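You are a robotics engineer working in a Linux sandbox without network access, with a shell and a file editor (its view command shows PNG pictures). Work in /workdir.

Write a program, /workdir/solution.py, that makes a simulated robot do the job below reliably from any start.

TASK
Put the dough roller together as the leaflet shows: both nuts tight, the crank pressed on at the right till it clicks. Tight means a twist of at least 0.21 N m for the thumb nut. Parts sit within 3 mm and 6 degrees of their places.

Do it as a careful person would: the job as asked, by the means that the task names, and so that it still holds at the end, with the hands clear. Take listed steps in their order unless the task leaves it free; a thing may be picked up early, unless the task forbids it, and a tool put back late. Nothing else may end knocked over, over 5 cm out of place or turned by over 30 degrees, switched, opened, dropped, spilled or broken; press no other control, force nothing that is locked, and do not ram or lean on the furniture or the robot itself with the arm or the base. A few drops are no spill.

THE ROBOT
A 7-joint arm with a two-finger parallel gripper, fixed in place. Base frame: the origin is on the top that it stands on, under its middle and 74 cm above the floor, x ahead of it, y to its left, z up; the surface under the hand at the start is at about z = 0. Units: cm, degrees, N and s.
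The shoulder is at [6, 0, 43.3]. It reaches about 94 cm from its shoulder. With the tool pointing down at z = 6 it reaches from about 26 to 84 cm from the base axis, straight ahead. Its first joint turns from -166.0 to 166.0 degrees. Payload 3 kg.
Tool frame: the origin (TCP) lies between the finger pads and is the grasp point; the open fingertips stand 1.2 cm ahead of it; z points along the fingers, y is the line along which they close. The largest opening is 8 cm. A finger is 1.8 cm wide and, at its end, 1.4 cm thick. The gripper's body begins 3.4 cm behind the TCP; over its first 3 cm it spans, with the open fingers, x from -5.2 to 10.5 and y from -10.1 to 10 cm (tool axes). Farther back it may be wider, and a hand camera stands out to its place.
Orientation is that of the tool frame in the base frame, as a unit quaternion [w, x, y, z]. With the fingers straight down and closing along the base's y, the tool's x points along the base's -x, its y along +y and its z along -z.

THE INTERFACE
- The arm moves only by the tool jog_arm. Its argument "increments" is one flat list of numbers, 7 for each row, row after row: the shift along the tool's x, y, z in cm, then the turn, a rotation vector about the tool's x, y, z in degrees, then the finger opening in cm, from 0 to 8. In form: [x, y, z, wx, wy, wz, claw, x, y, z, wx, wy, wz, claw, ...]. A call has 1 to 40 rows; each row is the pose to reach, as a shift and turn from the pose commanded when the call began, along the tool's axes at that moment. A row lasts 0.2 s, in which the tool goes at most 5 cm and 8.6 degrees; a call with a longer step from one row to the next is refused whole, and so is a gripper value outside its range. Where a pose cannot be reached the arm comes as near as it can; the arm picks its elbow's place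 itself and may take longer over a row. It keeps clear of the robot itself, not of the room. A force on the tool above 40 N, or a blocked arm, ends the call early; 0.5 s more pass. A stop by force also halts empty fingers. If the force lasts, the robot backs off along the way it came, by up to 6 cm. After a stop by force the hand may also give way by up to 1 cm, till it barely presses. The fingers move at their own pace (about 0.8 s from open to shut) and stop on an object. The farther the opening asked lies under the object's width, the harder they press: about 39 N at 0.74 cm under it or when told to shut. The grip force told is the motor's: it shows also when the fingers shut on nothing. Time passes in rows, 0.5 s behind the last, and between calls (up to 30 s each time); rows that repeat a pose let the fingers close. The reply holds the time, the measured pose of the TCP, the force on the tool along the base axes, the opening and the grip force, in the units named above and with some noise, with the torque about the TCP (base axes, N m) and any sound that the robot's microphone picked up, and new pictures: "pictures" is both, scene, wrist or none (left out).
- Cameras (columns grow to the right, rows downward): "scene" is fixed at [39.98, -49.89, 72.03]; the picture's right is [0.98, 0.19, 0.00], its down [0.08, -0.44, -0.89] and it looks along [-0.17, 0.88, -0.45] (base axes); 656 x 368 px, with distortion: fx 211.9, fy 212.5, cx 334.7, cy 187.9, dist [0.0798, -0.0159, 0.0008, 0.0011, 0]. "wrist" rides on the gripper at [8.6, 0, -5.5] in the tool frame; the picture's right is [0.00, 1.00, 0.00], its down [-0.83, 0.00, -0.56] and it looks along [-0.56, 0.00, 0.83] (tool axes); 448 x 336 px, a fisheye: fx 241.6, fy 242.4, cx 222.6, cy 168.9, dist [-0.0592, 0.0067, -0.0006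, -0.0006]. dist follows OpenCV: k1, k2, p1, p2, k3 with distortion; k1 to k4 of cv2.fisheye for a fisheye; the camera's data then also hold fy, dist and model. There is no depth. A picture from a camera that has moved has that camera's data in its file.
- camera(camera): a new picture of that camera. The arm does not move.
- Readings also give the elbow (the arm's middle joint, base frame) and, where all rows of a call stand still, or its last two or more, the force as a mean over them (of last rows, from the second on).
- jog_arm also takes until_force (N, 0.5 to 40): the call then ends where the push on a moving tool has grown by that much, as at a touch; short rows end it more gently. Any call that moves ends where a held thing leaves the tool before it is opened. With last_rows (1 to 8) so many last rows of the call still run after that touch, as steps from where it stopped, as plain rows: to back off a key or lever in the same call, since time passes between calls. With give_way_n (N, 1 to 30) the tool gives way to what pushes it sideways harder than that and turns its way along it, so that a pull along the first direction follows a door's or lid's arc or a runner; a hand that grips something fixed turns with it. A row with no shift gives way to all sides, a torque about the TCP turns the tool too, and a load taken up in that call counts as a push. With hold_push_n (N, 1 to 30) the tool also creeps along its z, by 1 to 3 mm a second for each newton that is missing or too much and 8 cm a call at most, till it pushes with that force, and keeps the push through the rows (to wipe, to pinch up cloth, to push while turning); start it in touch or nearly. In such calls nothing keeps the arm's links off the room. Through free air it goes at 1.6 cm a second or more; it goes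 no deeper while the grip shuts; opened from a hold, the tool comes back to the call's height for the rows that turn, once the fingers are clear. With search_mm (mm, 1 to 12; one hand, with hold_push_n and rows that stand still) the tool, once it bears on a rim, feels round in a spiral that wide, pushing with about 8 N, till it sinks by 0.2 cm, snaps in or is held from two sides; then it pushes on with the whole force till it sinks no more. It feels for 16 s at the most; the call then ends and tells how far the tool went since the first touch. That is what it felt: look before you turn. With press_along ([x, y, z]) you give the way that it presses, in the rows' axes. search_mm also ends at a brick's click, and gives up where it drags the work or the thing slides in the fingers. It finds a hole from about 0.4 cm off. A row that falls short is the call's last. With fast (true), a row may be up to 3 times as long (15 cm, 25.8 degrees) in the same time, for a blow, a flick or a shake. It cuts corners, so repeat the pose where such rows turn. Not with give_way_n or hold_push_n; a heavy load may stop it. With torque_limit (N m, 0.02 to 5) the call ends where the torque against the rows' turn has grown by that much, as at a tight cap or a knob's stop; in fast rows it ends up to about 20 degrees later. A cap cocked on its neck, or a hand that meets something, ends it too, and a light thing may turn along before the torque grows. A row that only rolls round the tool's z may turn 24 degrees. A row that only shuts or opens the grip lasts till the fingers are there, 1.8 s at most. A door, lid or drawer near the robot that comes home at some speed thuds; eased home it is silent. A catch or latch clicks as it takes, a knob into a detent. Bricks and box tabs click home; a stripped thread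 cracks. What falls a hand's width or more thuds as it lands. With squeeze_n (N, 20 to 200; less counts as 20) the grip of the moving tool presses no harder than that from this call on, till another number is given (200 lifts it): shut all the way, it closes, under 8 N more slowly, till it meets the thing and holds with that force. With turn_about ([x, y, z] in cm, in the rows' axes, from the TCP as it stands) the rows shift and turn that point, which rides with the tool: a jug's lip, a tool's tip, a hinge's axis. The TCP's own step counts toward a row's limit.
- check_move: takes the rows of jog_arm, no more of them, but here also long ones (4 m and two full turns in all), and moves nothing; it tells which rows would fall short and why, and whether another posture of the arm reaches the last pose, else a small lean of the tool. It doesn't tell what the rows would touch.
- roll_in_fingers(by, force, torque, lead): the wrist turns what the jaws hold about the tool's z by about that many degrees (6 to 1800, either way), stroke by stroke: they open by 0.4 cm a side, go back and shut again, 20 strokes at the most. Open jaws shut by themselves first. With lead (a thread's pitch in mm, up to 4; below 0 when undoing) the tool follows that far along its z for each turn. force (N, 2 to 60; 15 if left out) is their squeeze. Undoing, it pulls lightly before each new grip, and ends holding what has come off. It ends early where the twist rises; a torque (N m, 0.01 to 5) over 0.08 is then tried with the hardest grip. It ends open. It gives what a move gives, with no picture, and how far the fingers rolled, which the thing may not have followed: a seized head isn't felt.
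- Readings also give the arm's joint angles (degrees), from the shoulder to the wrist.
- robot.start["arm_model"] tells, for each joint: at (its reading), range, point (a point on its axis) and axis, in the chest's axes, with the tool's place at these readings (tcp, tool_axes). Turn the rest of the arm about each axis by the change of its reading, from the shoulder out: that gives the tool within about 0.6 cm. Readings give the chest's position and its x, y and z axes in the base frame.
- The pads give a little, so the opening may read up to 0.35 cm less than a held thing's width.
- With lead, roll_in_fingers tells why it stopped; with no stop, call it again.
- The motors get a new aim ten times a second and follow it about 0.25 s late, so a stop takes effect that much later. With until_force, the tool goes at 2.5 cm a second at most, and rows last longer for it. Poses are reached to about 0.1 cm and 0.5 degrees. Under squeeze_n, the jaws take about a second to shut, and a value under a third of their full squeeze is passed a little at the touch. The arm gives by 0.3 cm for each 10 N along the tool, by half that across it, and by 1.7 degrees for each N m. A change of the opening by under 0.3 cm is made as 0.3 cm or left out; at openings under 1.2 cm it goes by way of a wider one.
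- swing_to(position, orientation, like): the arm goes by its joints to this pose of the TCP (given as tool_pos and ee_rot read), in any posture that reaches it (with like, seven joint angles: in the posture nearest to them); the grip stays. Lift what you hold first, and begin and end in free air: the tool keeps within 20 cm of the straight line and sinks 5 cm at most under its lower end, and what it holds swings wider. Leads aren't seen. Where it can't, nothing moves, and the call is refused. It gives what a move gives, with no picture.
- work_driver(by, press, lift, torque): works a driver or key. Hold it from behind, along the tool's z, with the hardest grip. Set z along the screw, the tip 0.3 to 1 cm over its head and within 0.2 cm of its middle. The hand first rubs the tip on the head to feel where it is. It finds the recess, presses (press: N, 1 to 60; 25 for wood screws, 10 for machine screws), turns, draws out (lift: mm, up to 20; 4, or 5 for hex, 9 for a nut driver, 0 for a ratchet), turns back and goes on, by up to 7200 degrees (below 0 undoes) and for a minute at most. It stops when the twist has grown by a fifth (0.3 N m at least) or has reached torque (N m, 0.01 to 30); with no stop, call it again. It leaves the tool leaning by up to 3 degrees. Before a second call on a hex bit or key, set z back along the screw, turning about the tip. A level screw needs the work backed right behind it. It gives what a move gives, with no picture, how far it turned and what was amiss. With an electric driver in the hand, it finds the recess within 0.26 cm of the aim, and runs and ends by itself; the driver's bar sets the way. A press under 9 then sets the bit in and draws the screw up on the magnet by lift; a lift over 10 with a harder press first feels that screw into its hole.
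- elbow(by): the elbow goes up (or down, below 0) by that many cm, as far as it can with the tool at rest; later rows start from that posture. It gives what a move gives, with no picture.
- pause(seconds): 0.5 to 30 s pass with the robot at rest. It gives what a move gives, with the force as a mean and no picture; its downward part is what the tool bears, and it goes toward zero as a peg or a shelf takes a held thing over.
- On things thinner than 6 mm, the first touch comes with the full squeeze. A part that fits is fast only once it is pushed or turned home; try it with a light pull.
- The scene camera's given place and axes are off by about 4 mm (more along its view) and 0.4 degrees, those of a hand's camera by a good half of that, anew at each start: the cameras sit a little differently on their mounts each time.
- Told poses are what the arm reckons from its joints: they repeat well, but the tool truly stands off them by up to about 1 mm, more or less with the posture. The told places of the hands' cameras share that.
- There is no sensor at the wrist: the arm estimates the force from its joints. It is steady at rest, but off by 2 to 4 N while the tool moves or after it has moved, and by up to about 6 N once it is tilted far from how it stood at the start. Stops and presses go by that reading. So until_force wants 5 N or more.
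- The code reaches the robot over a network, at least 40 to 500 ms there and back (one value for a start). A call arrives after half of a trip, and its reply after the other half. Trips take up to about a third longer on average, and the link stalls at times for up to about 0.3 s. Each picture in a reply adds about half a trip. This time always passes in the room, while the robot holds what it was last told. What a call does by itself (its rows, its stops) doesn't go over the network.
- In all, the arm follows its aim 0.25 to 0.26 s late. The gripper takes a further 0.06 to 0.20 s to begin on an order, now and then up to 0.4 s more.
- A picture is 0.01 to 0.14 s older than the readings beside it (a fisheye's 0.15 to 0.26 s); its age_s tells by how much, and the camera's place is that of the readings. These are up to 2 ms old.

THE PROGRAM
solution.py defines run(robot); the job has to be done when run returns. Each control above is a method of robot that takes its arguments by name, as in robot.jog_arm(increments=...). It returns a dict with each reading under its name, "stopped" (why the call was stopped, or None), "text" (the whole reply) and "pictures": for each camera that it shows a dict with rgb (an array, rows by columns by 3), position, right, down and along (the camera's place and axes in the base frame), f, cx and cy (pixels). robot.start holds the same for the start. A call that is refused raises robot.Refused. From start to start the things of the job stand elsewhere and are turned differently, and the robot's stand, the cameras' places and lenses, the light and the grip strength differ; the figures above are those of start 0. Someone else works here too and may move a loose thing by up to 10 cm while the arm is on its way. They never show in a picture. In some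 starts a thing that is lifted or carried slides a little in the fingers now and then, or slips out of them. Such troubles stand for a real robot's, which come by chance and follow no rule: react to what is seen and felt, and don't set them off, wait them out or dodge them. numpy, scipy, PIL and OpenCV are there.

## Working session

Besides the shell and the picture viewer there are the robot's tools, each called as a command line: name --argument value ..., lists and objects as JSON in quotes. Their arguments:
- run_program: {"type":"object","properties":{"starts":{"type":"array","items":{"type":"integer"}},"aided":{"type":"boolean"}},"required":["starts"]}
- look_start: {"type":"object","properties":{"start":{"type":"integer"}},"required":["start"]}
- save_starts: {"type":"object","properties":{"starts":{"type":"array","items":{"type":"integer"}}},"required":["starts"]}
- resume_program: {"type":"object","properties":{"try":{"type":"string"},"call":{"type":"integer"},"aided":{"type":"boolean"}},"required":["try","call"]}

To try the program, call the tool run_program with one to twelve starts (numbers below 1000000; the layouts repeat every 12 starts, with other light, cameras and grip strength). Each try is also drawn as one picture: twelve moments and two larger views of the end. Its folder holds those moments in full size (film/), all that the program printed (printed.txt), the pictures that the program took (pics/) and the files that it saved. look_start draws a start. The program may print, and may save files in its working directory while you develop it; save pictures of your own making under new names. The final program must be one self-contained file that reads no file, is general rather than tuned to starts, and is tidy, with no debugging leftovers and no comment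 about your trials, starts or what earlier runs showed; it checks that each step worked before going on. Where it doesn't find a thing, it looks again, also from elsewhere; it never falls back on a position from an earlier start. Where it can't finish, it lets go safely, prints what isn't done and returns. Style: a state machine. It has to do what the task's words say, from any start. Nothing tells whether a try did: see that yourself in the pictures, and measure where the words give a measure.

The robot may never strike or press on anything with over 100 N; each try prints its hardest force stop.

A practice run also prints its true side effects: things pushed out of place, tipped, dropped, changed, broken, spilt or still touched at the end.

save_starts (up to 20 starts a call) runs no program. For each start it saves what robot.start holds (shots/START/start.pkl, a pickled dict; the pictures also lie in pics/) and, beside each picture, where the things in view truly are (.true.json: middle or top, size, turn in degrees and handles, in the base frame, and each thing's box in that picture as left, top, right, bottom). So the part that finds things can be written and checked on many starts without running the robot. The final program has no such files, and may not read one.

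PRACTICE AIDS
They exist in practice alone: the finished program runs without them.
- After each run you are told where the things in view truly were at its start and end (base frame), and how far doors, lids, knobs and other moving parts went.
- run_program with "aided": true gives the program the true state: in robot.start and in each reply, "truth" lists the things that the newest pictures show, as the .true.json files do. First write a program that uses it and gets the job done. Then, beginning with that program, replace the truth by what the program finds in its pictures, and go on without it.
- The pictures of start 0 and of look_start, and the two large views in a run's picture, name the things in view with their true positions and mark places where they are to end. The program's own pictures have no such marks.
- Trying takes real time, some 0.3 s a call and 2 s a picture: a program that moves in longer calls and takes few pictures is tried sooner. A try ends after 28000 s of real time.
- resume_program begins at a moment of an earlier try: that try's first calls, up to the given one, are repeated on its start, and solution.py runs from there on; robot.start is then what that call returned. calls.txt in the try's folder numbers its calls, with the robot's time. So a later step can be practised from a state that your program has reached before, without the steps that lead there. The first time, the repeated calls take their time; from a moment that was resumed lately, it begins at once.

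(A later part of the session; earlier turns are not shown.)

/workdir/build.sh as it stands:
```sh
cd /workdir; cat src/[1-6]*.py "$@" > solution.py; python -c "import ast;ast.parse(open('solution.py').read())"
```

```bash
cd /workdir && cat src/40_arm.py src/50_plan.py
```

```text
# ---------------------------------------------------------------- the arm

def tool_pose(reading):
    w, x, y, z = reading["ee_rot"]
    T = shift(*reading["tool_pos"])
    T[:3, :3] = Rotation.from_quat([x, y, z, w]).as_matrix()
    return T


class Kinematics:
    """The arm's joints as robot.start tells them, kept to postures with the elbow up."""

    MARGIN = 1.5

    def __init__(self, start):
        model = start["arm_model"]
        chest = frame(*start["chest axes"], start["chest position"])
        self.zero = np.array(model["at"])
        self.points, self.axes = apply(chest, model["point"]), unit(model["axis"]) @ chest[:3, :3].T
        self.tool = chest @ frame(*model["tool_axes"], model["tcp"])
        self.low, self.high = np.array(model["range"]).T + [[self.MARGIN], [-self.MARGIN]]
        self.skew = np.cross(np.eye(3), self.axes[:, None])
        self.shoulder = self.points[1]

    def forward(self, joints):
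        """The tool's pose, and a point and the axis of each joint."""
        angle = np.radians(joints - self.zero)[:, None, None]
        turns = np.eye(3) + np.sin(angle) * self.skew + (1 - np.cos(angle)) * (self.skew @ self.skew)
        R, t = np.eye(3), np.zeros(3)
        points, axes = np.empty((7, 3)), np.empty((7, 3))
        for i in range(7):
            points[i], axes[i] = R @ self.points[i] + t, R @ self.axes[i]
            R = R @ turns[i]
            t = points[i] - R @ self.points[i]
        T = shift(*t)
        T[:3, :3] = R
        return T @ self.tool, points, axes

    def track(self, goal, joints, settle=0.0, rounds=40):
        """The joints near these that reach the goal, or None. settle draws the elbow upright."""
        joints = np.array(joints, float)
        for count in range(rounds):
            T, points, axes = self.forward(joints)
            spin = Rotation.from_matrix(goal[:3, :3] @ T[:3, :3].T).as_rotvec()
            error = np.r_[goal[:3, 3] - T[:3, 3], 30 * spin]
            size = np.linalg.norm(error)
            if size < 0.05 and (count > 8 or not settle):
                return joints
            J = np.vstack([np.cross(axes, T[:3, 3] - points).T, 30 * axes.T])
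            solve = J.T @ np.linalg.inv(J @ J.T + (0.05 + 0.3 * min(size, 10)) * np.eye(6))
            drift = -settle * np.radians(joints) * [0, 0, 1, 0, 0.15, 0, 0] * (count < 9)
            change = solve @ error * min(1, 15 / (size + 1e-9)) + drift - solve @ (J @ drift)
            joints = np.clip(joints + np.degrees(change), self.low, self.high)
        return None

    def solve(self, goal):
        """All upright postures for the goal: they differ by a whole turn of the last joint, at most."""
        to_goal = goal[:3, 3] - 10 * goal[:3, 2] - self.shoulder
        far = np.clip((np.hypot(*to_goal[:2]) - 25) / 55, 0, 1)
        seed = np.array([heading(to_goal), 10 + 55 * far, 0, 150 - 95 * far, 0, 30 + 30 * far, 0])
        home = self.forward(seed)[0]
        roll = heading(home[:3, :2].T @ goal[:3, 0])
        for last in sorted((roll, roll - 360), key=lambda a: abs(a + 45)):
            if self.low[6] - 30 < last < self.high[6] + 30:
                joints = self.track(goal, np.clip(seed + last * np.eye(7)[6], self.low, self.high), 0.7)
                if joints is not None and abs(joints[2]) < 50 and abs(joints[4]) < 100:
                    return joints
        return None


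class Trouble(Exception):
    """Something that the running state cannot mend by itself."""


class Arm:
    """Moves the tool along poses in the base frame and keeps the newest reading."""

    def __init__(self, robot):
        self.robot, self.reading = robot, robot.start
        self.kinematics = Kinematics(robot.start)
        self.aim, self.claw = self.pose, OPEN
        self.mount, self.sounds = np.eye(4), []

    @property
    def pose(self):
        return tool_pose(self.reading)

    @property
    def joints(self):
        return np.array(self.reading["joint angles"], float)

    @property
    def width(self):
        return self.reading["grip_width"]

    @property
    def force(self):
        return np.array(self.reading["force"], float)

    def call(self, control, aim=None, **arguments):
        """Runs a control; aim is the pose that it commands, where that is known. Returns why it stopped."""
        try:
            self.reading = getattr(self.robot, control)(**arguments)
        except self.robot.Refused as refusal:
            raise Trouble(f"{control} was refused: {refusal}")
        if self.reading.get("heard"):
            self.sounds.append(str(self.reading["heard"]))
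            note("heard", self.sounds[-1])
        astray = aim is None or self.reading["stopped"] or np.any(np.greater(apart(aim, self.pose), (0.7, 3.0)))
        self.aim = self.pose if astray else aim
        return self.reading["stopped"]

    def follow(self, poses, claw=None, **options):
        """Runs one row for each pose."""
        self.claw = self.claw if claw is None else float(np.clip(claw, 0, OPEN))
        for first in range(0, len(poses), 40):
            part = poses[first:first + 40]
            rows = np.round([np.r_[as_step(inverse(self.aim) @ T), self.claw] for T in part], 4)
            if self.call("jog_arm", part[-1], increments=rows.ravel().tolist(), **options):
                break
        return self.reading["stopped"]

    def go(self, goal, claw=None, pace=2.0, **options):
        """A straight move at no more than pace cm a row."""
        return self.follow(line(self.aim, goal, pace), claw, **options)

    def through(self, corners, claw=None, pace=2.0, **options):
        """Straight moves from one pose to the next."""
        legs = [(a, b) for a, b in zip([self.aim] + corners, corners) if max(apart(a, b)) > 0.02]
        poses = [T for a, b in legs for T in line(a, b, pace)]
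        return self.follow(poses, claw, **options) if poses else None

    def swing(self, joints):
        goal = self.kinematics.forward(joints)[0]
        x, y, z, w = Rotation.from_matrix(goal[:3, :3]).as_quat()
        return self.call("swing_to", goal, position=goal[:3, 3].tolist(), orientation=[w, x, y, z],
                         like=joints.tolist())

    def feel(self, way, push, width):
        """Pushes along a way, feels round for the hole where it meets a rim, and goes on till it sinks no more."""
        return self.call("jog_arm", increments=([0.0] * 6 + [self.claw]) * 10, hold_push_n=push, search_mm=width,
                         press_along=(way @ self.aim[:3, :3]).tolist())

    def grip(self, claw):
        self.follow([self.aim] * 2, claw)

    def roll(self, degrees, torque):
        """Screws what is between the fingers on or off. They end open, unless it has come off."""
        stopped = self.call("roll_in_fingers", by=degrees, lead=np.sign(degrees) * THREAD_PITCH_MM, torque=torque)
        self.claw = self.width
        return stopped

    def twist(self, degrees):
        """Turns the tool about its z and tells the torque against that turn."""
        self.go(self.aim @ turn(Z, degrees))
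        return -np.sign(degrees) * np.dot(self.reading["torque"], self.aim[:3, 2])

    def look(self):
        self.follow([self.aim], pictures="wrist")
        return View(self.reading["pictures"]["wrist"], self.pose, self.width, self.mount)


def line(start, goal, pace):
    step = as_step(inverse(start) @ goal)
    count = int(max(np.linalg.norm(step[:3]) / pace, np.linalg.norm(step[3:]) / min(7.0, 6 * pace))) + 1
    return [start @ from_step(step * k / count) for k in range(1, count + 1)]


# ---------------------------------------------------------------- planning grips and ways

HOVER = 7.0
TILTS = (0, -12, 12, -22, 22, -32, 32, -43, 43)
PAD_CORNERS = grid((-PAD_HALF, PAD_HALF), (0,), (-0.8, PAD_TIP))


def raised(T, height, way=Z):
    return shift(*(height * way)) @ T


def lean(tool):
    """Degrees between the fingers and straight down."""
    return np.degrees(np.arccos(np.clip(-tool[2, 2], -1, 1)))


class Room:
    """The things as a cloud of points, to measure how close the hand and its load come to them."""

    def __init__(self, things):
        self.cloud = np.hstack([apply(t.pose, t.kind.skin).T for t in things]).astype(np.float32, order="C")

    def gaps(self, shape, poses, enough):
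        """The distance of a shape from the things at each of these poses, up to enough."""
        poses = np.asarray(poses)
        R, t = poses[:, :3, :3], poses[:, :3, 3:]
        centres = R @ np.transpose([s.centre for s in shape.solids]) + t
        halves = np.abs(R) @ np.transpose([s.half for s in shape.solids]) + enough
        lows, highs = np.float32((centres - halves).min(0).T), np.float32((centres + halves).max(0).T)
        cloud, gaps = within(self.cloud, lows.min(0), highs.max(0)), np.full(len(poses), float(enough))
        for solid, low, high in zip(shape.solids, lows, highs):
            near = within(cloud, low, high)
            if near.size:
                local = R.transpose(0, 2, 1) @ (near - t)
                index, column = np.nonzero(
                    (np.abs(local - solid.centre[:, None]) < solid.half[:, None] + enough).all(1))
                np.minimum.at(gaps, index, solid.distance(local[index, :, column]))
        return gaps

    def gap(self, shape, poses, enough):
        return self.gaps(shape, poses, enough).min()

    def arm_gap(self, kinematics, joints):
        """The same for the wrist and the forearm, taken as a row of balls."""
        tool, points, _ = kinematics.forward(joints)
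        balls = [(apply(tool, (0, 0, -20)), 6.0), (points[5], 8.5)]
        balls += [(points[5] + share * (points[3] - points[5]), 8.0) for share in (0.25, 0.5)]
        return min(min(np.sqrt(((self.cloud - np.float32(c)[:, None]) ** 2).sum(0).min()), c[2]) - r
                   for c, r in balls)


def within(cloud, low, high):
    return cloud[:, ((cloud > low[:, None]) & (cloud < high[:, None])).all(0)]


def height_of(shape, T):
    """The height of a posed shape's lowest corner over the table."""
    return min(apply(T, s.centre)[2] - np.abs(T[2, :3]) @ s.half for s in shape.solids)


class Grip:
    """The tool's pose in the frame of a part, and the part's width there."""

    def __init__(self, pose, width, cost):
        self.pose, self.width, self.cost = pose, width, cost


def grips_for(kind, *poses):
    """The grips from above that keep the pads off the table, with the part lying in each of these poses."""
    for point, axis, width, cost in kind.pinches:
        first = unit(np.cross(axis, X if abs(axis[2]) > 0.5 else Z))
        for sign, quarter, tilt in itertools.product((-1, 1), range(4), TILTS):
            along = apply(turn(axis, 90 * quarter + tilt), first)
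            pose = frame(np.cross(sign * axis, along), sign * axis, along, point)
            tools = [T @ pose for T in poses]
            if max(map(lean, tools)) > 50 or max(abs(T[2, 1]) for T in tools) > 0.3:
                continue
            back = max(0, *[(0.25 - apply(T, PAD_CORNERS)[:, 2].min()) / -T[2, 2] for T in tools])
            if back < 1.0:
                yield Grip(pose @ shift(z=-round(back, 1)), width, cost + 0.5 * back + lean(tools[0]) / 60)


class Stop:
    """A checked way of the hand to a part's pose.

    The hand waits at the shift out from it, in the posture joints. claw is the opening to come or go with,
    and short is how far before the pose the hand has to let go."""

    def __init__(self, pose, out, joints, claw, cost, short=0.0):
        self.pose, self.out, self.joints, self.claw, self.cost, self.short = pose, out, joints, claw, cost, short


class Plan:
    def __init__(self, thing, grip, take, leave, final):
        self.thing, self.grip, self.take, self.leave, self.final = thing, grip, take, leave, final
        self.cost = grip.cost + take.cost + leave.cost


class Planner:
    """Chooses how to take one thing and where to leave it."""

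    def __init__(self, kinematics, things, thing):
        self.kinematics, self.thing, self.kind = kinematics, thing, thing.kind
        self.room = Room([t for t in things if t is not thing])
        self.known = {}

    def grips(self, *poses):
        """The grips for these poses of the part, the best first. One like a grip that has failed counts less."""
        grips = list(grips_for(self.kind, *poses))
        for grip, failed in itertools.product(grips, self.thing.failed_grips):
            grip.cost += 0.8 * np.all(np.less(apart(grip.pose, failed), (1.0, 15)))
        return sorted(grips, key=lambda g: g.cost)

    def reach(self, low, high):
        """The joints at the high pose and a cost, if the arm gets from there straight to the low one."""
        joints = self.kinematics.solve(high)
        lower = None if joints is None else self.kinematics.track(low, joints)
        if lower is None or min(self.room.arm_gap(self.kinematics, q) for q in (joints, lower)) < 0.5:
            return None, np.inf
        both = np.array([joints, lower])
        slack = np.minimum(both - self.kinematics.low, self.kinematics.high - both).min(0)
        return joints, np.maximum(1 - slack / (10, 10, 10, 12, 10, 8, 25), 0).sum() * 2

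    def on_table(self, pose, grip):
        """The stop for taking or leaving the part where it rests at this pose."""
        tool = pose @ grip.pose
        itself = Room([Thing(self.kind, pose)])
        if itself.gap(hand_shape(grip.width + 0.3, True), [tool], 0.1) < 0.1:
            return None
        for out, height in ((Z, HOVER), (-tool[:3, 2], HOVER), (-tool[:3, 2], HOVER / 2)):
            way = [raised(tool, h, out) for h in steps(0, height, 1.2)]
            for extra, penalty in ((1.8, 0.0), (1.0, 0.5)):
                claw = min(grip.width + extra, OPEN)
                hand = hand_shape(claw, True)
                gap = min(self.room.gap(hand, way, 1.2), itself.gap(hand, way, 0.4) * 3)
                if gap > 0.35 and height_of(hand, tool) > 0.1:
                    break
            else:
                return None
            joints, cost = self.reach(tool, way[-1])
            if joints is not None:
                return Stop(pose, out * height, joints, claw, cost + penalty + 1.2 - gap + (HOVER - height) / 7)
        return None

    def in_place(self, step, base, grip):
        """The best stop for putting the part in its place with this grip."""
        key = tuple(np.round(grip.pose, 2).ravel())
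            poses = [base @ step.place @ twin for twin in self.kind.twins]
            stops = [self.into(step, base, pose, grip) for pose in poses if lean(pose @ grip.pose) < 50]
            self.known[key] = min(filter(None, stops), key=lambda s: s.cost, default=None)

    def into(self, step, base, pose, grip):
        """The stop for putting the part in its place at this very pose."""
        tool, way, claw = pose @ grip.pose, base[:3, :3] @ step.way, np.clip(grip.width + 0.6, 1.3, OPEN)
        hand = hand_shape(claw, True)
        heights = np.r_[0, 0.3, 0.6, 0.75, steps(1.2, step.guided + 1.0, 0.8)]
        gaps = np.minimum.accumulate(self.room.gaps(hand, [raised(tool, h, way) for h in heights], 1.0)[::-1])[::-1]
        most = 0 if self.kind in (NUT, CRANK) else min(step.guided - 0.2, 5.5)
        costs = np.interp(gaps, (0.08, 0.3, 1.0), (3.0, 0.5, 0.0)) + np.interp(heights, (0, 1, 6), (0, 1.2, 4))
        costs[(gaps < 0.08) | (heights > most)] = np.inf
        short = heights[costs.argmin()]
        if np.isinf(costs.min()) or height_of(hand, tool) < 0.3:
            return None
        joints, cost = self.reach(raised(tool, short, way), raised(tool, heights[-1], way))
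        cost += costs.min() + abs(tool[2, 1])
        return None if joints is None else Stop(pose, heights[-1] * way, joints, claw, cost, short)

    def direct(self, step, base, pose, bound=np.inf):
        """The best plan that brings the part from this pose to its place in one grip."""
        best = None
        for grip in self.grips(pose):
            if grip.cost >= bound:
                break
            leave = self.in_place(step, base, grip)
            take = leave and grip.cost + leave.cost < bound and self.on_table(pose, grip)
            if take and grip.cost + leave.cost + take.cost < bound:
                best = Plan(self.thing, grip, take, leave, True)
                bound = best.cost
        return best

    def across(self, pose):
        """The best plan that lays the part down at this pose."""
        best, bound = None, np.inf
        for grip in self.grips(self.thing.pose, pose):
            key = ("take", *np.round(grip.pose, 2).ravel())
            if grip.cost >= bound:
                break
                self.known[key] = self.on_table(self.thing.pose, grip)
            leave = self.known[key] and self.on_table(pose, grip)
            if leave and grip.cost + leave.cost + self.known[key].cost < bound:
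                best = Plan(self.thing, grip, self.known[key], leave, False)
                bound = best.cost
        return best

    def layings(self, rest, spot):
        """The poses in which the part could rest at a spot of the table with room round it."""
        centred = rest @ shift(*(-self.kind.shape.centre * (1 - np.abs(rest[2, :3]))))
        poses = [shift(*spot) @ turn(Z, heading(spot) + yaw) @ centred for yaw in (0, 180, 90, 270, 45, 135, 225, 315)]
        return [T for T in poses if self.room.gap(self.kind.shape, [T], 1.5) >= 1.5]

    def staged(self, step, base, spots):
        """A plan that lays the part down where it can be taken for its place, or else nearer to upright."""
        up = self.thing.pose[2, :3]
        rests = [T @ twin for T in self.kind.rests[self.kind.spin is X:] for twin in self.kind.twins[:2]
                 if abs((T @ twin)[2, :3] @ T[2, :3]) > 0.99 or T[2, 2] < 0.5]
        rests = [T for T in rests if T[2, :3] @ up > -0.5 and (T[2, 2] > 0.99 or T[2, 2] > up[2] + 0.5)]
        for rest, spot in itertools.product(sorted(rests, key=lambda T: -T[2, 2]), spots):
            plans = []
            for pose in self.layings(rest, spot):
                onward = self.direct(step, base, pose) if rest[2, 2] > 0.99 else None
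                plan = (onward or rest[2, 2] < 0.99) and self.across(pose)
                if plan:
                    plan.cost += onward.cost if onward else 2.0
                    plans.append(plan)
                if len(plans) == 3:
                    break
            if plans:
                return min(plans, key=lambda p: p.cost)
        return None

    def anywhere(self, grip, spots):
        """A stop for laying the part down as it is held."""
        rests = [T for T in self.kind.rests[self.kind.spin is X:] if lean(T @ grip.pose) < 60]
        for drop, rest, spot in itertools.product((0, 0.8), rests, spots):
            stops = [self.on_table(raised(pose, drop), grip) for pose in self.layings(rest, spot)]
            if any(stops):
                return min(filter(None, stops), key=lambda s: s.cost)
        return None


def route(kinematics, room, start, goal, hand, load, lowest):
    """A way between two postures: straight legs up, a swing, and straight legs down. None if there is none.

    load is the shape in the hand with its pose in the tool frame, and lowest the least height of the swing."""
    def free(tools, margin, floor):
        bodies = [(hand, tools)] + ([(load[0], [T @ load[1] for T in tools])] if load else [])
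        return all(room.gap(shape, poses, margin) >= margin and min(height_of(shape, T) for T in poses) > floor
                   for shape, poses in bodies)

    def climb(joints, level):
        low = kinematics.forward(joints)[0]
        rise = max(level - low[2, 3], 0)
        inward = unit(low[:3, 3] * (1, 1, 0)) * np.sign(55 - np.hypot(*low[:2, 3]))
        for aside, early in ((0, 0), (4, 0), (8, 0), (3, 1), (14, 0), (6, 1)):
            legs = [raised(low, aside, inward)] * early + [raised(raised(low, aside, inward), rise)]
            high = kinematics.track(legs[-1], joints)
            tools = [T for a, b in zip([low] + legs, legs) for T in line(a, b, 1.0)]
            if high is not None and free(tools, 0.12, -1.0) and free(tools[-1:], 1.5, 1.5):
                return legs, high
        return None

    for level in lowest + np.array([0, 4, 9, 15, 22]):
        up, down = climb(start, level), climb(goal, level)
        if up and down:
            ends = [kinematics.forward(q)[0] for q in (up[1], down[1])]
            count = int(max(apart(*ends)[0] / 2, np.abs(down[1] - up[1]).max() / 6)) + 2
            postures = np.linspace(up[1], down[1], count)
            if (all(room.arm_gap(kinematics, q) > 0.5 for q in postures[::2])
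                    and all(free([kinematics.forward(q)[0] for q in postures[k:k + 4]], 1.5, 1.5)
                            for k in range(0, count, 4))):
                return up[0], down[1], down[0][-2::-1] + [kinematics.forward(goal)[0]]
    return None
```

```bash
cd /workdir && cat src/60_job.py
```

```text
# ---------------------------------------------------------------- the job

# How far a fit may stray from what is expected (cm and degrees), and the steps that are searched beyond that.
LYING = [0.3, 0.3, 0.03, 0.05, 0.05, 4.0], {0: (0.6, 0.1), 1: (0.6, 0.1), 5: (4, 2)}
STANDING = [0.1, 0.1, 0.1, 0.06, 0.06, 0.2], {0: (0.7, 0.14), 1: (0.7, 0.14), 5: (3, 1)}
PINCHED = [0.2, 0.12, 0.15, 0.8, 2.5, 0.6], {0: (1.2, 0.2), 2: (1.0, 0.2), 4: (16, 2)}
SEATED = [0.1, 0.1, 0.2, 1.0, 1.0, 1.0], {2: (1.2, 0.2)}

# Outlooks over the table: bearing from the base, distance from the robot, height and tilt of the tool.
SURVEY = (-16, 44, 32, 30), (-12, 64, 30, 12), (10, 64, 30, 12), (14, 44, 32, 30)
FARTHER = (32, 46, 38, 25), (0, 36, 32, 15), (-34, 46, 36, 25), (-26, 66, 32, 25), (0, 70, 32, 35)
# Outlooks round a point: shifts away from the robot and to its left, height, tilt and roll of the tool.
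ROUND = (0, 0, 6, 20, 0), (6, -6, 0, 0, 70), (4, -3, 0, 0, -80), (8, -2, 0, -15, 170), (3, 0, -2, 43, 0)

MOST_TROUBLES = 8


def outlook(bearing, distance, height, tilt):
    return turn(Z, bearing) @ shift(distance, 0, height) @ turn(Y, tilt) @ DOWN


def outlooks_round(point, height):
    return [shift(point[0], point[1], height) @ turn(Z, heading(point)) @ shift(x, y, z) @ turn(Y, tilt)
            @ turn(Z, roll) @ DOWN for x, y, z, tilt, roll in ROUND]


class Job:
    """A state machine: each state is a method that returns the next one, or raises Trouble."""

    def __init__(self, robot):
        self.arm = Arm(robot)
        self.kinematics = self.arm.kinematics
        self.things, self.steps = [Thing(STAND, np.eye(4))], leaflet_steps()
        self.bearing = heading(self.arm.pose[:3, 3])
        self.hue = self.base = self.table = None
        self.step = self.thing = self.grip = self.take = self.leave = self.place = None
        self.held = self.in_hand = self.way_out = self.lost_at = None
        self.troubles = 0

    def run(self):
        state = self.find_base
        while state:
            state = self.advance(state)

    def advance(self, state):
        try:
            return state()
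        except Trouble as trouble:
            print(f"Trouble in '{state.__name__}': {trouble}")
            self.troubles += 1
            return self.give_up if self.troubles > MOST_TROUBLES else self.recover

    # ---- what is known

    def others(self, *left_out):
        return [t for t in self.things if t not in left_out and t is not self.held]

    def bodies(self, *left_out):
        bodies = [t.body for t in self.others(*left_out)]
        if self.held and self.held not in left_out:
            bodies.append((self.held.kind.shape, self.arm.pose @ self.in_hand))
        return bodies

    def missing(self):
        counts = {kind: count - sum(t.kind is kind for t in self.things) for kind, count in KIT.items()}
        return {kind: count for kind, count in counts.items() if count > 0}

    def built(self):
        return [t for t in self.things if t.seated or t is self.base]

    def forget(self, thing, point):
        self.things.remove(thing)
        self.lost_at = point

    def seat(self):
        """The pose in which the part is to end, with the base where it was last seen."""
        return self.base.pose @ self.place

    def spots(self):
        """Free spots of the table, the handiest first."""
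        cloud = Room(self.others(self.thing)).cloud[:2, ::3].T
        spots = [(p, np.linalg.norm(cloud - p, axis=1).min()) for p in grid(steps(-90, 90, 4), steps(-90, 90, 4))
                 if cv2.pointPolygonTest(self.table, tuple(p), True) > 1]
        spots.sort(key=lambda s: abs(np.linalg.norm(s[0]) - 58) / 4 - min(s[1], 11))
        return [np.r_[p, 0] for p, _ in spots[:6]]

    # ---- moving and looking

    def must(self, stopped):
        if stopped:
            raise Trouble(stopped)

    def travel(self, joints, claw=None):
        """Brings the hand and its load to a posture, round everything that is known. False if there is no way."""
        arm = self.arm
        load = self.held and (self.held.kind.shape, self.in_hand)
        hand = hand_shape(round(max(claw or 0, arm.width), 1), True)
        nearby = apart(arm.pose, self.kinematics.forward(joints)[0])[0] < 5
        way = route(self.kinematics, Room(self.others()), arm.joints, joints, hand, load,
                    36 if self.base is None else 0 if nearby else 16)
        if way is None:
            return False
        up, across, down = way
        self.way_out = None
        self.must(arm.through(up, pace=1.5) or arm.swing(across))
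        self.way_out = arm.aim
        if claw is not None and abs(claw - arm.width) > 0.3:
            arm.grip(claw)
        self.must(arm.through(down, pace=0.5, until_force=10))
        return True

    def go_to(self, stop, claw=None):
        if not self.travel(stop.joints, claw):
            raise Trouble("there is no free way")
        self.way_out = self.arm.aim

    def look(self):
        view = self.arm.look()
        return view if self.hue is None else tint(view, self.hue)

    def tour(self, poses):
        """Views from those of the poses that the hand gets to."""
        views = []
        for pose in poses:
            joints = self.kinematics.solve(pose)
            if joints is not None and self.travel(joints, None if self.held else OPEN):
                views.append(self.look())
                if self.held:
                    views[-1].hand.append((self.held.kind.shape, views[-1].tool @ self.in_hand))
        return views

    def locate(self, thing, views):
        """Fits a lying thing near its last known pose; tells whether it is there."""
        others = self.bodies(thing, self.held)
        fit = settle([thing.body], views, others, shift(*thing.middle), *LYING)
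        match = outline_match(thing.kind.shape, fit.move @ thing.pose, views, others)
        log("locate", thing.kind.name, fit, match)
        if fit.support < 0.35 or match < 0.25:
            return False
        thing.pose = fit.move @ thing.pose
        return True

    def locate_base(self, views):
        """The same for the base with all that is built on it."""
        firm = [t for t in self.built() if t.kind in (BASE, BLOCK, TOP, BAR)]
        fit = settle([t.body for t in firm], views, self.bodies(*firm), self.base.pose @ shift(z=8), *STANDING)
        log("base", "", fit)
        if fit.support < 0.4:
            return False
        self.move_base(fit.move)
        return True

    def move_base(self, move):
        for thing in self.built():
            thing.pose = move @ thing.pose

    def locate_held(self, view):
        """Finds how the part lies in the fingers."""
        pose = view.tool @ self.in_hand
        fit = settle([(self.held.kind.shape, pose)], [view], self.bodies(self.held), view.tool, *PINCHED)
        log("held", self.held.kind.name, fit)
        if fit.support < 0.35 or not self.holding():
            raise Trouble(f"the {self.held.kind.name} is not in the fingers as it should be")
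        self.in_hand = inverse(view.tool) @ fit.move @ pose

    def holding(self):
        return self.arm.width > max(0.5 * self.grip.width, self.grip.width - 0.7)

    def let_go(self, claw):
        self.held.pose = self.arm.pose @ self.in_hand
        self.held = None
        self.arm.aim = self.arm.pose
        self.arm.grip(claw)

    def take_stock(self, views):
        """Forgets the things that the views miss in their places, and looks in them for what is missing."""
        centre = apply(turn(Z, self.bearing), (54, 0, 0))
        if not self.locate_base(views):
            whole = machine(self.built(), self.base.pose)
            for found in find(whole, whole.rests, 1, views, self.others(*self.built()), centre, 35):
                self.move_base(found.pose @ inverse(self.base.pose))
        for thing in self.others(*self.built()):
            if thing.kind in KIT and not self.locate(thing, views):
                self.forget(thing, self.lost_at if thing.kind is REST else thing.middle)
        for kind, count in self.missing().items():
            rests = kind.rests if self.table is not None else kind.rests[:1]
            self.things += find(kind, rests, count, views, self.others(), centre, 48)

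    # ---- states: getting to know the table

    def find_base(self):
        views = []
        for aside in (0, -28, 28, -56, 56, -84, 84):
            views += self.tour([outlook(self.bearing + aside, 46, 38, 28)])
            hue = table_hue(views)
            for base in find(BASE, BASE.rests, 1, [tint(v, hue) for v in views], self.things, np.zeros(3), 85):
                self.bearing = heading(base.middle)
                return self.survey
        raise Trouble("the base is not found")

    def survey(self):
        views = self.tour([outlook(self.bearing + aside, *rest) for aside, *rest in SURVEY])
        self.hue = table_hue(views)
        views = [tint(view, self.hue) for view in views]
        for kind, count in self.missing().items():
            self.things += find(kind, kind.rests[:1], count, views, self.things, apply(turn(Z, self.bearing), 54 * X), 48)
        self.base = next((t for t in self.things if t.kind is BASE), None)
        if self.base is None:
            self.things = self.things[:1]
            raise Trouble("the base is not found")
        self.table = cv2.convexHull(np.float32([t.middle[:2] for t in self.things if t.kind not in (STAND, LEAFLET)]))
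        close = self.tour(outlooks_round(self.base.middle, 22))
        marks = [t for t in self.things if t.kind in (BASE, BLOCK, TOP)]
        self.arm.mount, poses = calibrate(close, [t.body for t in marks], self.arm.mount)
        note("mount", as_step(self.arm.mount))
        for thing, pose in zip(marks, poses):
            thing.pose = pose
        for view in views:
            view.remount(self.arm.mount)
        self.base.pose = right_way_round(BASE, self.base.pose, close, self.bodies(self.base))
        self.take_stock(views + close[:1])
        return self.search if set(self.missing()) - {REST} else self.choose

    def search(self):
        """Looks over the table anew, and from more and more places while something is missing."""
        views = self.tour([outlook(self.bearing + aside, *rest) for aside, *rest in SURVEY])
        self.take_stock(views)
        for poses in (outlooks_round(self.base.middle if self.lost_at is None else self.lost_at, 18),
                      [outlook(self.bearing + aside, *rest) for aside, *rest in FARTHER]):
            if set(self.missing()) - {REST}:
                views += self.tour(poses)
                self.take_stock(views)
        return self.carry if self.held else self.choose

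    # ---- states: bringing a part

    def choose(self):
        """Takes up the first open step of the leaflet and plans it."""
        self.step = next((s for s in self.steps if not s.done), None)
        if self.step is None:
            return self.park
        if self.step.part:
            self.thing = self.step.part
            return self.screw
        loose = [t for t in self.things if t.kind is self.step.kind and not t.seated]
        planners, plan = [Planner(self.kinematics, self.things, t) for t in loose], None
        for planner in planners:
            plan = planner.direct(self.step, self.base.pose, planner.thing.pose, plan.cost if plan else np.inf) or plan
        for planner in planners:
            if plan is None or (plan.grip.cost > 2.5 and plan.final):
                self.thing = planner.thing
                staged = planner.staged(self.step, self.base.pose, self.spots())
                plan = staged if staged and (plan is None or staged.cost < plan.cost + 1) else plan
        if plan is None:
            raise Trouble(f"no {self.step.kind.name} is {'to be gripped' if loose else 'found'}")
        log_plan(self.step, plan)
        self.thing, self.grip, self.take, self.leave = plan.thing, plan.grip, plan.take, plan.leave
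        self.place = inverse(self.base.pose) @ plan.leave.pose if plan.final else None
        return self.approach

    def approach(self):
        self.go_to(self.take, self.take.claw)
        if not self.locate(self.thing, [self.look()]):
            raise Trouble(f"the {self.thing.kind.name} is not where it was")
        return self.choose if apart(self.thing.pose, self.take.pose)[0] > 0.8 else self.grasp

    def grasp(self):
        arm, thing, grip = self.arm, self.thing, self.grip
        tool = thing.pose @ grip.pose
        thing.failed_grips.append(grip.pose)
        self.must(arm.through([shift(*self.take.out * 0.8) @ tool, tool], pace=0.4, until_force=8))
        arm.grip(0.0)
        note("width", arm.width, grip.width, arm.reading["finger_force"])
        if not -0.45 < arm.width - grip.width < 0.25:
            raise Trouble(f"the fingers did not shut on the {thing.kind.name} as they should")
        self.held, self.in_hand = thing, inverse(grip.pose)
        self.must(arm.go(shift(*self.take.out * 0.25) @ tool, pace=0.5) or arm.go(self.way_out, pace=1.0))
        self.locate_held(self.look())
        thing.failed_grips.pop()
        return self.carry

    def carry(self):
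        """Takes the part before its place, or over a spot of the table if it is held unfit for that."""
        planner = Planner(self.kinematics, self.things, self.held)
        grip = Grip(inverse(self.in_hand), self.grip.width, 0)
        if self.place is not None and self.troubles % 3 == 0 < self.troubles:
            self.held.failed_grips.append(self.grip.pose)
            self.place = self.leave = None
        elif self.place is not None and (self.troubles or np.any(np.greater(apart(grip.pose, self.grip.pose), (0.4, 5)))):
            self.leave = planner.in_place(self.step, self.base.pose, grip)
            self.place = self.leave and inverse(self.base.pose) @ self.leave.pose
        self.leave = self.leave or planner.anywhere(grip, self.spots())
        if self.leave is None:
            raise Trouble(f"there is no place for the {self.held.kind.name}")
        self.grip = grip
        self.go_to(self.leave)
        return self.lay_down if self.place is None else self.align

    def lay_down(self):
        arm, leave = self.arm, self.leave
        self.locate_held(self.look())
        tool = leave.pose @ inverse(self.in_hand)
        arm.through([shift(*leave.out * 0.8) @ tool, tool, raised(tool, -0.2)], pace=0.3, until_force=6)
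        self.let_go(leave.claw)
        self.must(arm.go(self.way_out, pace=1.0))
        if not self.locate(self.thing, [self.look()]):
            raise Trouble(f"the {self.thing.kind.name} does not lie as it was laid")
        return self.choose

    # ---- states: building it in

    def align(self):
        """Lines the part up with its place, both seen in one view."""
        for _ in range(3):
            view = self.look()
            self.locate_held(view)
            if not self.locate_base([view]):
                raise Trouble("the base is not where it was")
            if np.any(np.greater(apart(inverse(self.in_hand), self.grip.pose), (0.5, 6))):
                return self.carry
            before = shift(*self.leave.out) @ self.seat() @ inverse(self.in_hand)
            close = np.all(np.less(apart(before, self.arm.pose), (0.45, 2.5)))
            self.must(self.arm.go(before, pace=0.3, until_force=10))
            self.way_out = before
            if close:
                break
        return self.press if self.step.kind is CRANK else self.insert

    def left(self):
        """How far the held part still is from its place, along its way."""
        return (self.arm.pose @ self.in_hand - self.seat())[:3, 3] @ unit(self.leave.out)

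    def insert(self):
        arm, short = self.arm, self.leave.short
        for _ in range(4):
            stopped = arm.go(raised(arm.aim, (short or -0.3) - self.left()), pace=0.25, until_force=7)
            note("insert", bool(stopped), (arm.pose @ self.in_hand - self.seat())[:3, 3], arm.force)
            if not self.holding():
                self.held = None
                return self.withdraw
            if self.left() > short + 0.33:
                self.locate_held(self.look())
            if self.left() < short + 0.33:
                self.let_go(self.leave.claw)
                return self.withdraw
            arm.feel(-Z, 10, 4)
            note("felt", (arm.pose @ self.in_hand - self.seat())[:3, 3], arm.force, arm.reading["stopped"])
        raise Trouble(f"the {self.step.name} does not go in")

    def press(self):
        """Pushes the crank on till it clicks, with less force than would shift the machine."""
        arm, way = self.arm, unit(self.leave.out)
        arm.sounds.clear()
        for force in (7, 7, 11, 15):
            arm.go(raised(arm.aim, -0.1 - 0.04 * force - self.left(), way), pace=0.12, until_force=force)
            note("press", (arm.pose @ self.in_hand - self.seat())[:3, 3], arm.force)
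            if not self.holding():
                break
            if any(word in sound for sound in arm.sounds for word in ("snap", "click")) and self.left() < 0.5:
                self.let_go(self.leave.claw)
                return self.withdraw
            if self.left() > 1.0:
                arm.feel(-way, 8, 3)
        raise Trouble("the crank does not click on")

    def withdraw(self):
        arm = self.arm
        arm.grip(self.leave.claw)
        along = unit(self.leave.out)
        self.must(arm.go(raised(arm.aim, (self.way_out - arm.aim)[:3, 3] @ along, along), pace=1.0))
        return self.verify

    def verify(self):
        """Sees that the part sits in its place, from further outlooks if the first leaves a doubt."""
        thing, views = self.thing, [self.look()]
        poses = [self.seat() @ twin for twin in (thing.kind.twins if thing.kind is CRANK else [np.eye(4)])]
        thing.pose = poses[0]
        for more in ([], outlooks_round(thing.middle, 22)[:3]):
            views += self.tour(more)
            fit, pose = max(((settle([(thing.kind.shape, T)], views, self.bodies(thing), T, *SEATED), T) for T in poses),
                            key=lambda entry: entry[0].support * entry[0].seen)
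            log("verify", thing.kind.name, fit)
            if fit.support > 0.4 and np.abs(fit.step[:3]).max() < 0.35 and np.abs(fit.step[3:]).max() < 5:
                thing.pose, thing.seated, self.step.part = pose, True, thing
                return self.screw if thing.kind is NUT else self.finish_step
        self.forget(thing, thing.middle)
        raise Trouble(f"the {self.step.name} is not in its place")

    def screw(self):
        """Rolls the nut down its post till the twist rises."""
        arm, nut = self.arm, self.thing
        bottom = self.base.pose @ self.step.place @ shift(z=-THREAD_LENGTH)
        over = shift(*bottom[:3, 3]) @ shift(z=THREAD_LENGTH + 4.0) @ turn(Z, heading(bottom[:, 3])) @ DOWN
        joints = self.kinematics.solve(over)
        if joints is None or not self.travel(joints, 4.5):
            raise Trouble("there is no free way")
        self.way_out, stopped = over, None
        for _ in range(8):
            view = self.look()
            self.locate_base([view])
            bottom = self.base.pose @ self.step.place @ shift(z=-THREAD_LENGTH)
            fit = settle([nut.body], [view], self.bodies(nut), nut.pose, [0.1, 0.1, 0.4, 0.3, 0.3, 0.1], {2: (0.8, 0.1)})
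            log("nut", "", fit)
            if fit.support < 0.4:
                raise Trouble("the nut is not on its post")
            nut.pose = fit.move @ nut.pose
            height = nut.pose[2, 3] - bottom[2, 3]
            note("nut height", round(height, 2), stopped, arm.reading["time"])
            if stopped and height < 0.3:
                return self.tighten
            tool = shift(*apply(nut.pose, (0, 0, 1.5)) - over[:3, 3]) @ over
            self.must(arm.go(tool, claw=4.5, pace=0.4, until_force=8))
            if stopped:
                arm.roll(-180, 0.3)
            stopped = arm.roll(int(np.clip(3600 * height / THREAD_PITCH_MM + 540, 540, 1800)), 0.3)
            note("rolled", arm.reading.get("fingers rolled"), arm.pose[:3, 3] - tool[:3, 3])
        raise Trouble("the nut does not run down")

    def tighten(self):
        """Turns on in small steps till the twist, which one reading tells only roughly, is well over tight."""
        arm = self.arm
        arm.go(arm.aim @ turn(Z, -12), claw=4.5)
        idle = np.mean([arm.twist(3) for _ in range(4)])
        arm.grip(0.0)
        twists = [arm.twist(3) - idle for _ in range(3)]
        while np.mean(twists[-3:]) < 1.7 * TIGHT and len(twists) < 20:
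            twists.append(arm.twist(3) - idle)
        note("twists", round(idle, 2), np.array(twists))
        arm.grip(4.5)
        self.must(arm.go(raised(arm.aim, 4.0), pace=1.0))
        if np.convolve(twists, np.ones(3) / 3, "valid").max() < 1.3 * TIGHT:
            raise Trouble("the nut does not get tight")
        return self.finish_step

    def finish_step(self):
        self.step.done, self.troubles, self.lost_at = True, 0, None
        return self.choose

    # ---- states: trouble and the end

    def recover(self):
        """Backs out the way that the hand came, and looks again."""
        arm = self.arm
        if self.held and not self.holding():
            self.forget(self.held, arm.pose[:3, 3])
            self.held = None
        if not self.held and arm.claw < arm.width + 0.3 < OPEN:
            arm.grip(max(arm.width, self.grip.width if self.grip else 0) + 1.0)
        arm.go(raised(arm.aim, 3.0) if self.way_out is None else self.way_out, pace=0.5, until_force=15)
        return self.find_base if self.base is None else self.search

    def give_up(self):
        try:
            if self.held and self.holding():
                self.place = self.leave = None
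                self.carry()()
        except Trouble as trouble:
            print(f"Trouble in laying down: {trouble}")
        try:
            if self.held:
                self.arm.go(raised(self.arm.aim, 1.3 - self.arm.aim[2, 3]), pace=0.4, until_force=6)
                self.let_go(self.arm.width + 1.0)
            self.rise()
        except Trouble as trouble:
            print(f"Trouble in letting go: {trouble}")
        print("Not done:", ", ".join(s.name for s in self.steps if not s.done) or "nothing")

    def rise(self):
        self.arm.go(raised(self.arm.aim, max(28 - self.arm.aim[2, 3], 0)), pace=0.5, until_force=10)

    def park(self):
        if not self.tour([outlook(self.bearing, 50, 30, 20)]):
            self.rise()
        print("The dough roller is put together: both nuts are tight and the crank has clicked on.")


def run(robot):
    Job(robot).run()
```

```bash
cd /workdir && cat dev/aid.py
```

```text
# ---- dev only
import pickle
np.set_printoptions(precision=2, suppress=True, linewidth=200)
import builtins
LOG = open('log.txt', 'a', buffering=1)
def print(*a):
    builtins.print(*a, file=LOG)
    if not str(a[0]).startswith(' ') and len(a) < 4: builtins.print(*a)
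def note(*a): print('   ', *a)
def log(what, name, fit, match=None): print('   ', what, name, 'sup %.2f seen %.0f' % (fit.support, fit.seen), fit.step, '' if match is None else 'match %.2f' % match)
def log_plan(st, p):
    t = p.thing
    print(st.name, 'fin' if p.final else 'STG', 'r%.0f' % np.hypot(*t.middle[:2]), 'w', p.grip.width, p.grip.pose[:3, 3], 'lean %.0f cam%+d' % (lean(t.pose @ p.grip.pose), np.sign((t.pose @ p.grip.pose)[2, 0].round(2))), 'short', p.leave.short, 'cost %.1f %.1f %.1f' % (p.grip.cost, p.take.cost, p.leave.cost))
_look = Arm.look
def look(self):
    v = _look(self); self.count = getattr(self, 'count', 0) + 1
    job = JOB[0]
    pickle.dump(dict(pic=self.reading['pictures']['wrist'], tool=v.tool, opening=v.opening, mount=self.mount, hue=job.hue, things=[(t.kind.name, self.pose @ job.in_hand if t is job.held else t.pose, t.seated, t is job.held) for t in job.things], truth=self.reading.get('truth')), open('v%03d.pkl' % self.count, 'wb'))
    print('    look', self.count, 't=%.0f' % self.reading['time'])
    return v
Arm.look = look
JOB = []
KINDS = {k.name: k for k in (BASE, BLOCK, PLAIN, DRIVE, SHELF, TOP, BAR, NUT, CRANK, REST, LEAFLET, STAND)}
class P(pickle.Pickler):
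    def persistent_id(self, o):
        if isinstance(o, Kind): return o.name
        if o is ROBOT[0]: return 'robot'
        if isinstance(o, type) and o.__name__ in globals() and globals()[o.__name__] is o and o.__module__.startswith('<'): return 'class ' + o.__name__
class U(pickle.Unpickler):
    def persistent_load(self, n): return ROBOT[0] if n == 'robot' else globals()[n[6:]] if n.startswith('class ') else KINDS[n]
ROBOT = []
RESUME = SNAP = None
def run(robot):
    import glob, os
    ROBOT.append(robot)
    if robot.start['time'] > 0:
        start = os.getcwd().split('_')[-1]
        f = sorted(glob.glob('/workdir/runs/%s/s_*_%s*.pkl' % SNAP))[0]
        print('resuming', f)
        job = U(open(f, 'rb')).load(); job.arm.reading = robot.start; state = getattr(job, RESUME or f.split('_', 3)[-1][:-4].split('-')[1])
    else:
        job = Job(robot); state = job.find_base
    JOB.append(job)
    n = 0
    while state:
        n += 1
        P(open('s_%.1f_%03d-%s.pkl' % (job.arm.reading['time'], n, state.__name__), 'wb')).dump(job)
        state = job.advance(state) if hasattr(job, 'advance') else state()
```

run_program --starts '[0]'

```text
start 0: the program crashed; ended at 4 s after 3 calls; force stops 0; side effects: none; picture: runs/029_start0/film.png
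truly, at the start (base frame, cm): roller base middle [47.9, 14.9, 6.5], turned -3.0 degrees; bearing block middle [27.1, 5.9, 1.9], turned 10.0 degrees; bearing block middle [19.7, -0.2, 1.9], turned 22.0 degrees; bearing block middle [60.8, 7.8, 1.9], turned 12.0 degrees; bearing block middle [67.8, 9.7, 1.9], turned -18.0 degrees; plain roller middle [22.0, 17.3, 2.3], turned 72.0 degrees; drive roller middle [25.5, 24.8, 2.3], turned -108.0 degrees; dough shelf middle [40.0, -6.1, 3.1], turned 0.0 degrees; top block middle [62.3, 16.7, 0.8], turned -10.0 degrees; dough shelf middle [55.9, -2.5, 3.1], turned -13.0 degrees; top block middle [69.0, 17.3, 0.8], turned -22.0 degrees; tie bar middle [72.3, 25.9, 0.4], turned 18.0 degrees; thumb nut middle [83.2, 11.9, 0.8], turned -1.0 degrees; thumb nut middle [76.5, 12.7, 0.8], turned 16.0 degrees; roller crank middle [73.0, -4.5, 1.1], turned 115.0 degrees
truly, at the end (base frame, cm): roller base middle [47.9, 14.9, 6.5], turned -3.0 degrees; bearing block middle [27.1, 5.9, 1.9], turned 10.0 degrees; bearing block middle [19.7, -0.2, 1.9], turned 22.0 degrees; bearing block middle [60.8, 7.8, 1.9], turned 12.0 degrees; bearing block middle [67.8, 9.7, 1.9], turned -18.0 degrees; plain roller middle [22.0, 17.3, 2.3], turned 72.0 degrees; drive roller middle [25.5, 24.8, 2.3], turned -108.0 degrees; dough shelf middle [40.0, -6.1, 3.1], turned 0.0 degrees; top block middle [62.3, 16.7, 0.8], turned -10.0 degrees; dough shelf middle [55.9, -2.5, 3.1], turned -13.0 degrees; top block middle [69.0, 17.3, 0.8], turned -22.0 degrees; tie bar middle [72.3, 25.9, 0.4], turned 18.0 degrees; thumb nut middle [83.2, 11.9, 0.8], turned -1.0 degrees; thumb nut middle [76.5, 12.7, 0.8], turned 16.0 degrees; roller crank middle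 [73.0, -4.5, 1.1], turned 115.0 degrees
Traceback (most recent call last):
  File "solution.py", line 1774, in run
    state = job.advance(state) if hasattr(job, 'advance') else state()
            ~~~~~~~~~~~^^^^^^^
  File "solution.py", line 1293, in advance
    return state()
  File "solution.py", line 1440, in find_base
    views += self.tour([outlook(self.bearing + aside, 46, 38, 28)])
             ~~~~~~~~~^^^^^^^^^^^^^^^^^^^^^^^^^^^^^^^^^^^^^^^^^^^^^
  File "solution.py", line 1373, in tour
    views.append(self.look())
                 ~~~~~~~~~^^
  File "solution.py", line 1364, in look
    view = self.arm.look()
  File "solution.py", line 1744, in look
    pickle.dump(dict(pic=self.reading['pictures']['wrist'], tool=v.tool, opening=v.opening, mount=self.mount, hue=job.hue, things=[(t.kind.name, self.pose @ job.in_hand if t is job.held else t.pose, t.seated, t is job.held) for t in job.things], truth=self.reading.get('truth')), open('v%03d.pkl' % self.count, 'wb'))
                                                                                 ^^^^^^^^^
AttributeError: 'View' object has no attribute 'opening'
```

```bash
cd /workdir && sed -i 's/opening=v.opening/opening=self.width/' dev/aid.py && sh build.sh dev/aid.py
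```

```text
(no output)
```

run_program --starts '[0]'

```text
start 0: the program ran to its end; ended at 492 s after 229 calls; force stops 0; side effects: none; picture: runs/030_start0/film.png
truly, at the start (base frame, cm): roller base middle [47.9, 14.9, 6.5], turned -3.0 degrees; bearing block middle [27.1, 5.9, 1.9], turned 10.0 degrees; bearing block middle [19.7, -0.2, 1.9], turned 22.0 degrees; bearing block middle [60.8, 7.8, 1.9], turned 12.0 degrees; bearing block middle [67.8, 9.7, 1.9], turned -18.0 degrees; plain roller middle [22.0, 17.3, 2.3], turned 72.0 degrees; drive roller middle [25.5, 24.8, 2.3], turned -108.0 degrees; dough shelf middle [40.0, -6.1, 3.1], turned 0.0 degrees; top block middle [62.3, 16.7, 0.8], turned -10.0 degrees; dough shelf middle [55.9, -2.5, 3.1], turned -13.0 degrees; top block middle [69.0, 17.3, 0.8], turned -22.0 degrees; tie bar middle [72.3, 25.9, 0.4], turned 18.0 degrees; thumb nut middle [83.2, 11.9, 0.8], turned -1.0 degrees; thumb nut middle [76.5, 12.7, 0.8], turned 16.0 degrees; roller crank middle [73.0, -4.5, 1.1], turned 115.0 degrees
truly, at the end (base frame, cm): roller base middle [47.9, 14.9, 6.5], turned -3.0 degrees; bearing block middle [27.1, 5.9, 1.9], turned 10.0 degrees; bearing block middle [19.7, -0.2, 1.9], turned 22.0 degrees; bearing block middle [39.8, 15.3, 3.3], turned -3.0 degrees; bearing block middle [56.0, 14.6, 3.3], turned 177.0 degrees; plain roller middle [70.0, 6.0, 1.8], turned 95.0 degrees; drive roller middle [25.4, 24.5, 2.3], turned 72.0 degrees; dough shelf middle [40.0, -6.1, 3.1], turned 0.0 degrees; top block middle [62.3, 16.7, 0.8], turned -10.0 degrees; dough shelf middle [55.9, -2.5, 3.1], turned -13.0 degrees; top block middle [69.0, 17.3, 0.8], turned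 -22.0 degrees; tie bar middle [72.3, 25.9, 0.4], turned 18.0 degrees; thumb nut middle [83.2, 11.9, 0.8], turned -1.0 degrees; thumb nut middle [76.5, 12.7, 0.8], turned 16.0 degrees; roller crank middle [73.0, -4.5, 1.1], turned 115.0 degrees
Trouble in 'grasp': the plain roller is not in the fingers as it should be
Trouble in 'align': the plain roller is not in the fingers as it should be
Trouble in 'align': the plain roller is not in the fingers as it should be
Trouble in 'lay_down': the plain roller is not in the fingers as it should be
Trouble in 'lay_down': the plain roller is not in the fingers as it should be
Trouble in 'lay_down': the plain roller is not in the fingers as it should be
Trouble in 'lay_down': the plain roller is not in the fingers as it should be
Trouble in 'lay_down': the plain roller is not in the fingers as it should be
Trouble in 'lay_down': the plain roller is not in the fingers as it should be
Trouble in laying down: the plain roller is not in the fingers as it should be
Not done: plain roller, rear shelf, front shelf, right upper bearing block, left upper bearing block, drive roller, right top block, left top block, tie bar, right thumb nut, left thumb nut, crank
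```

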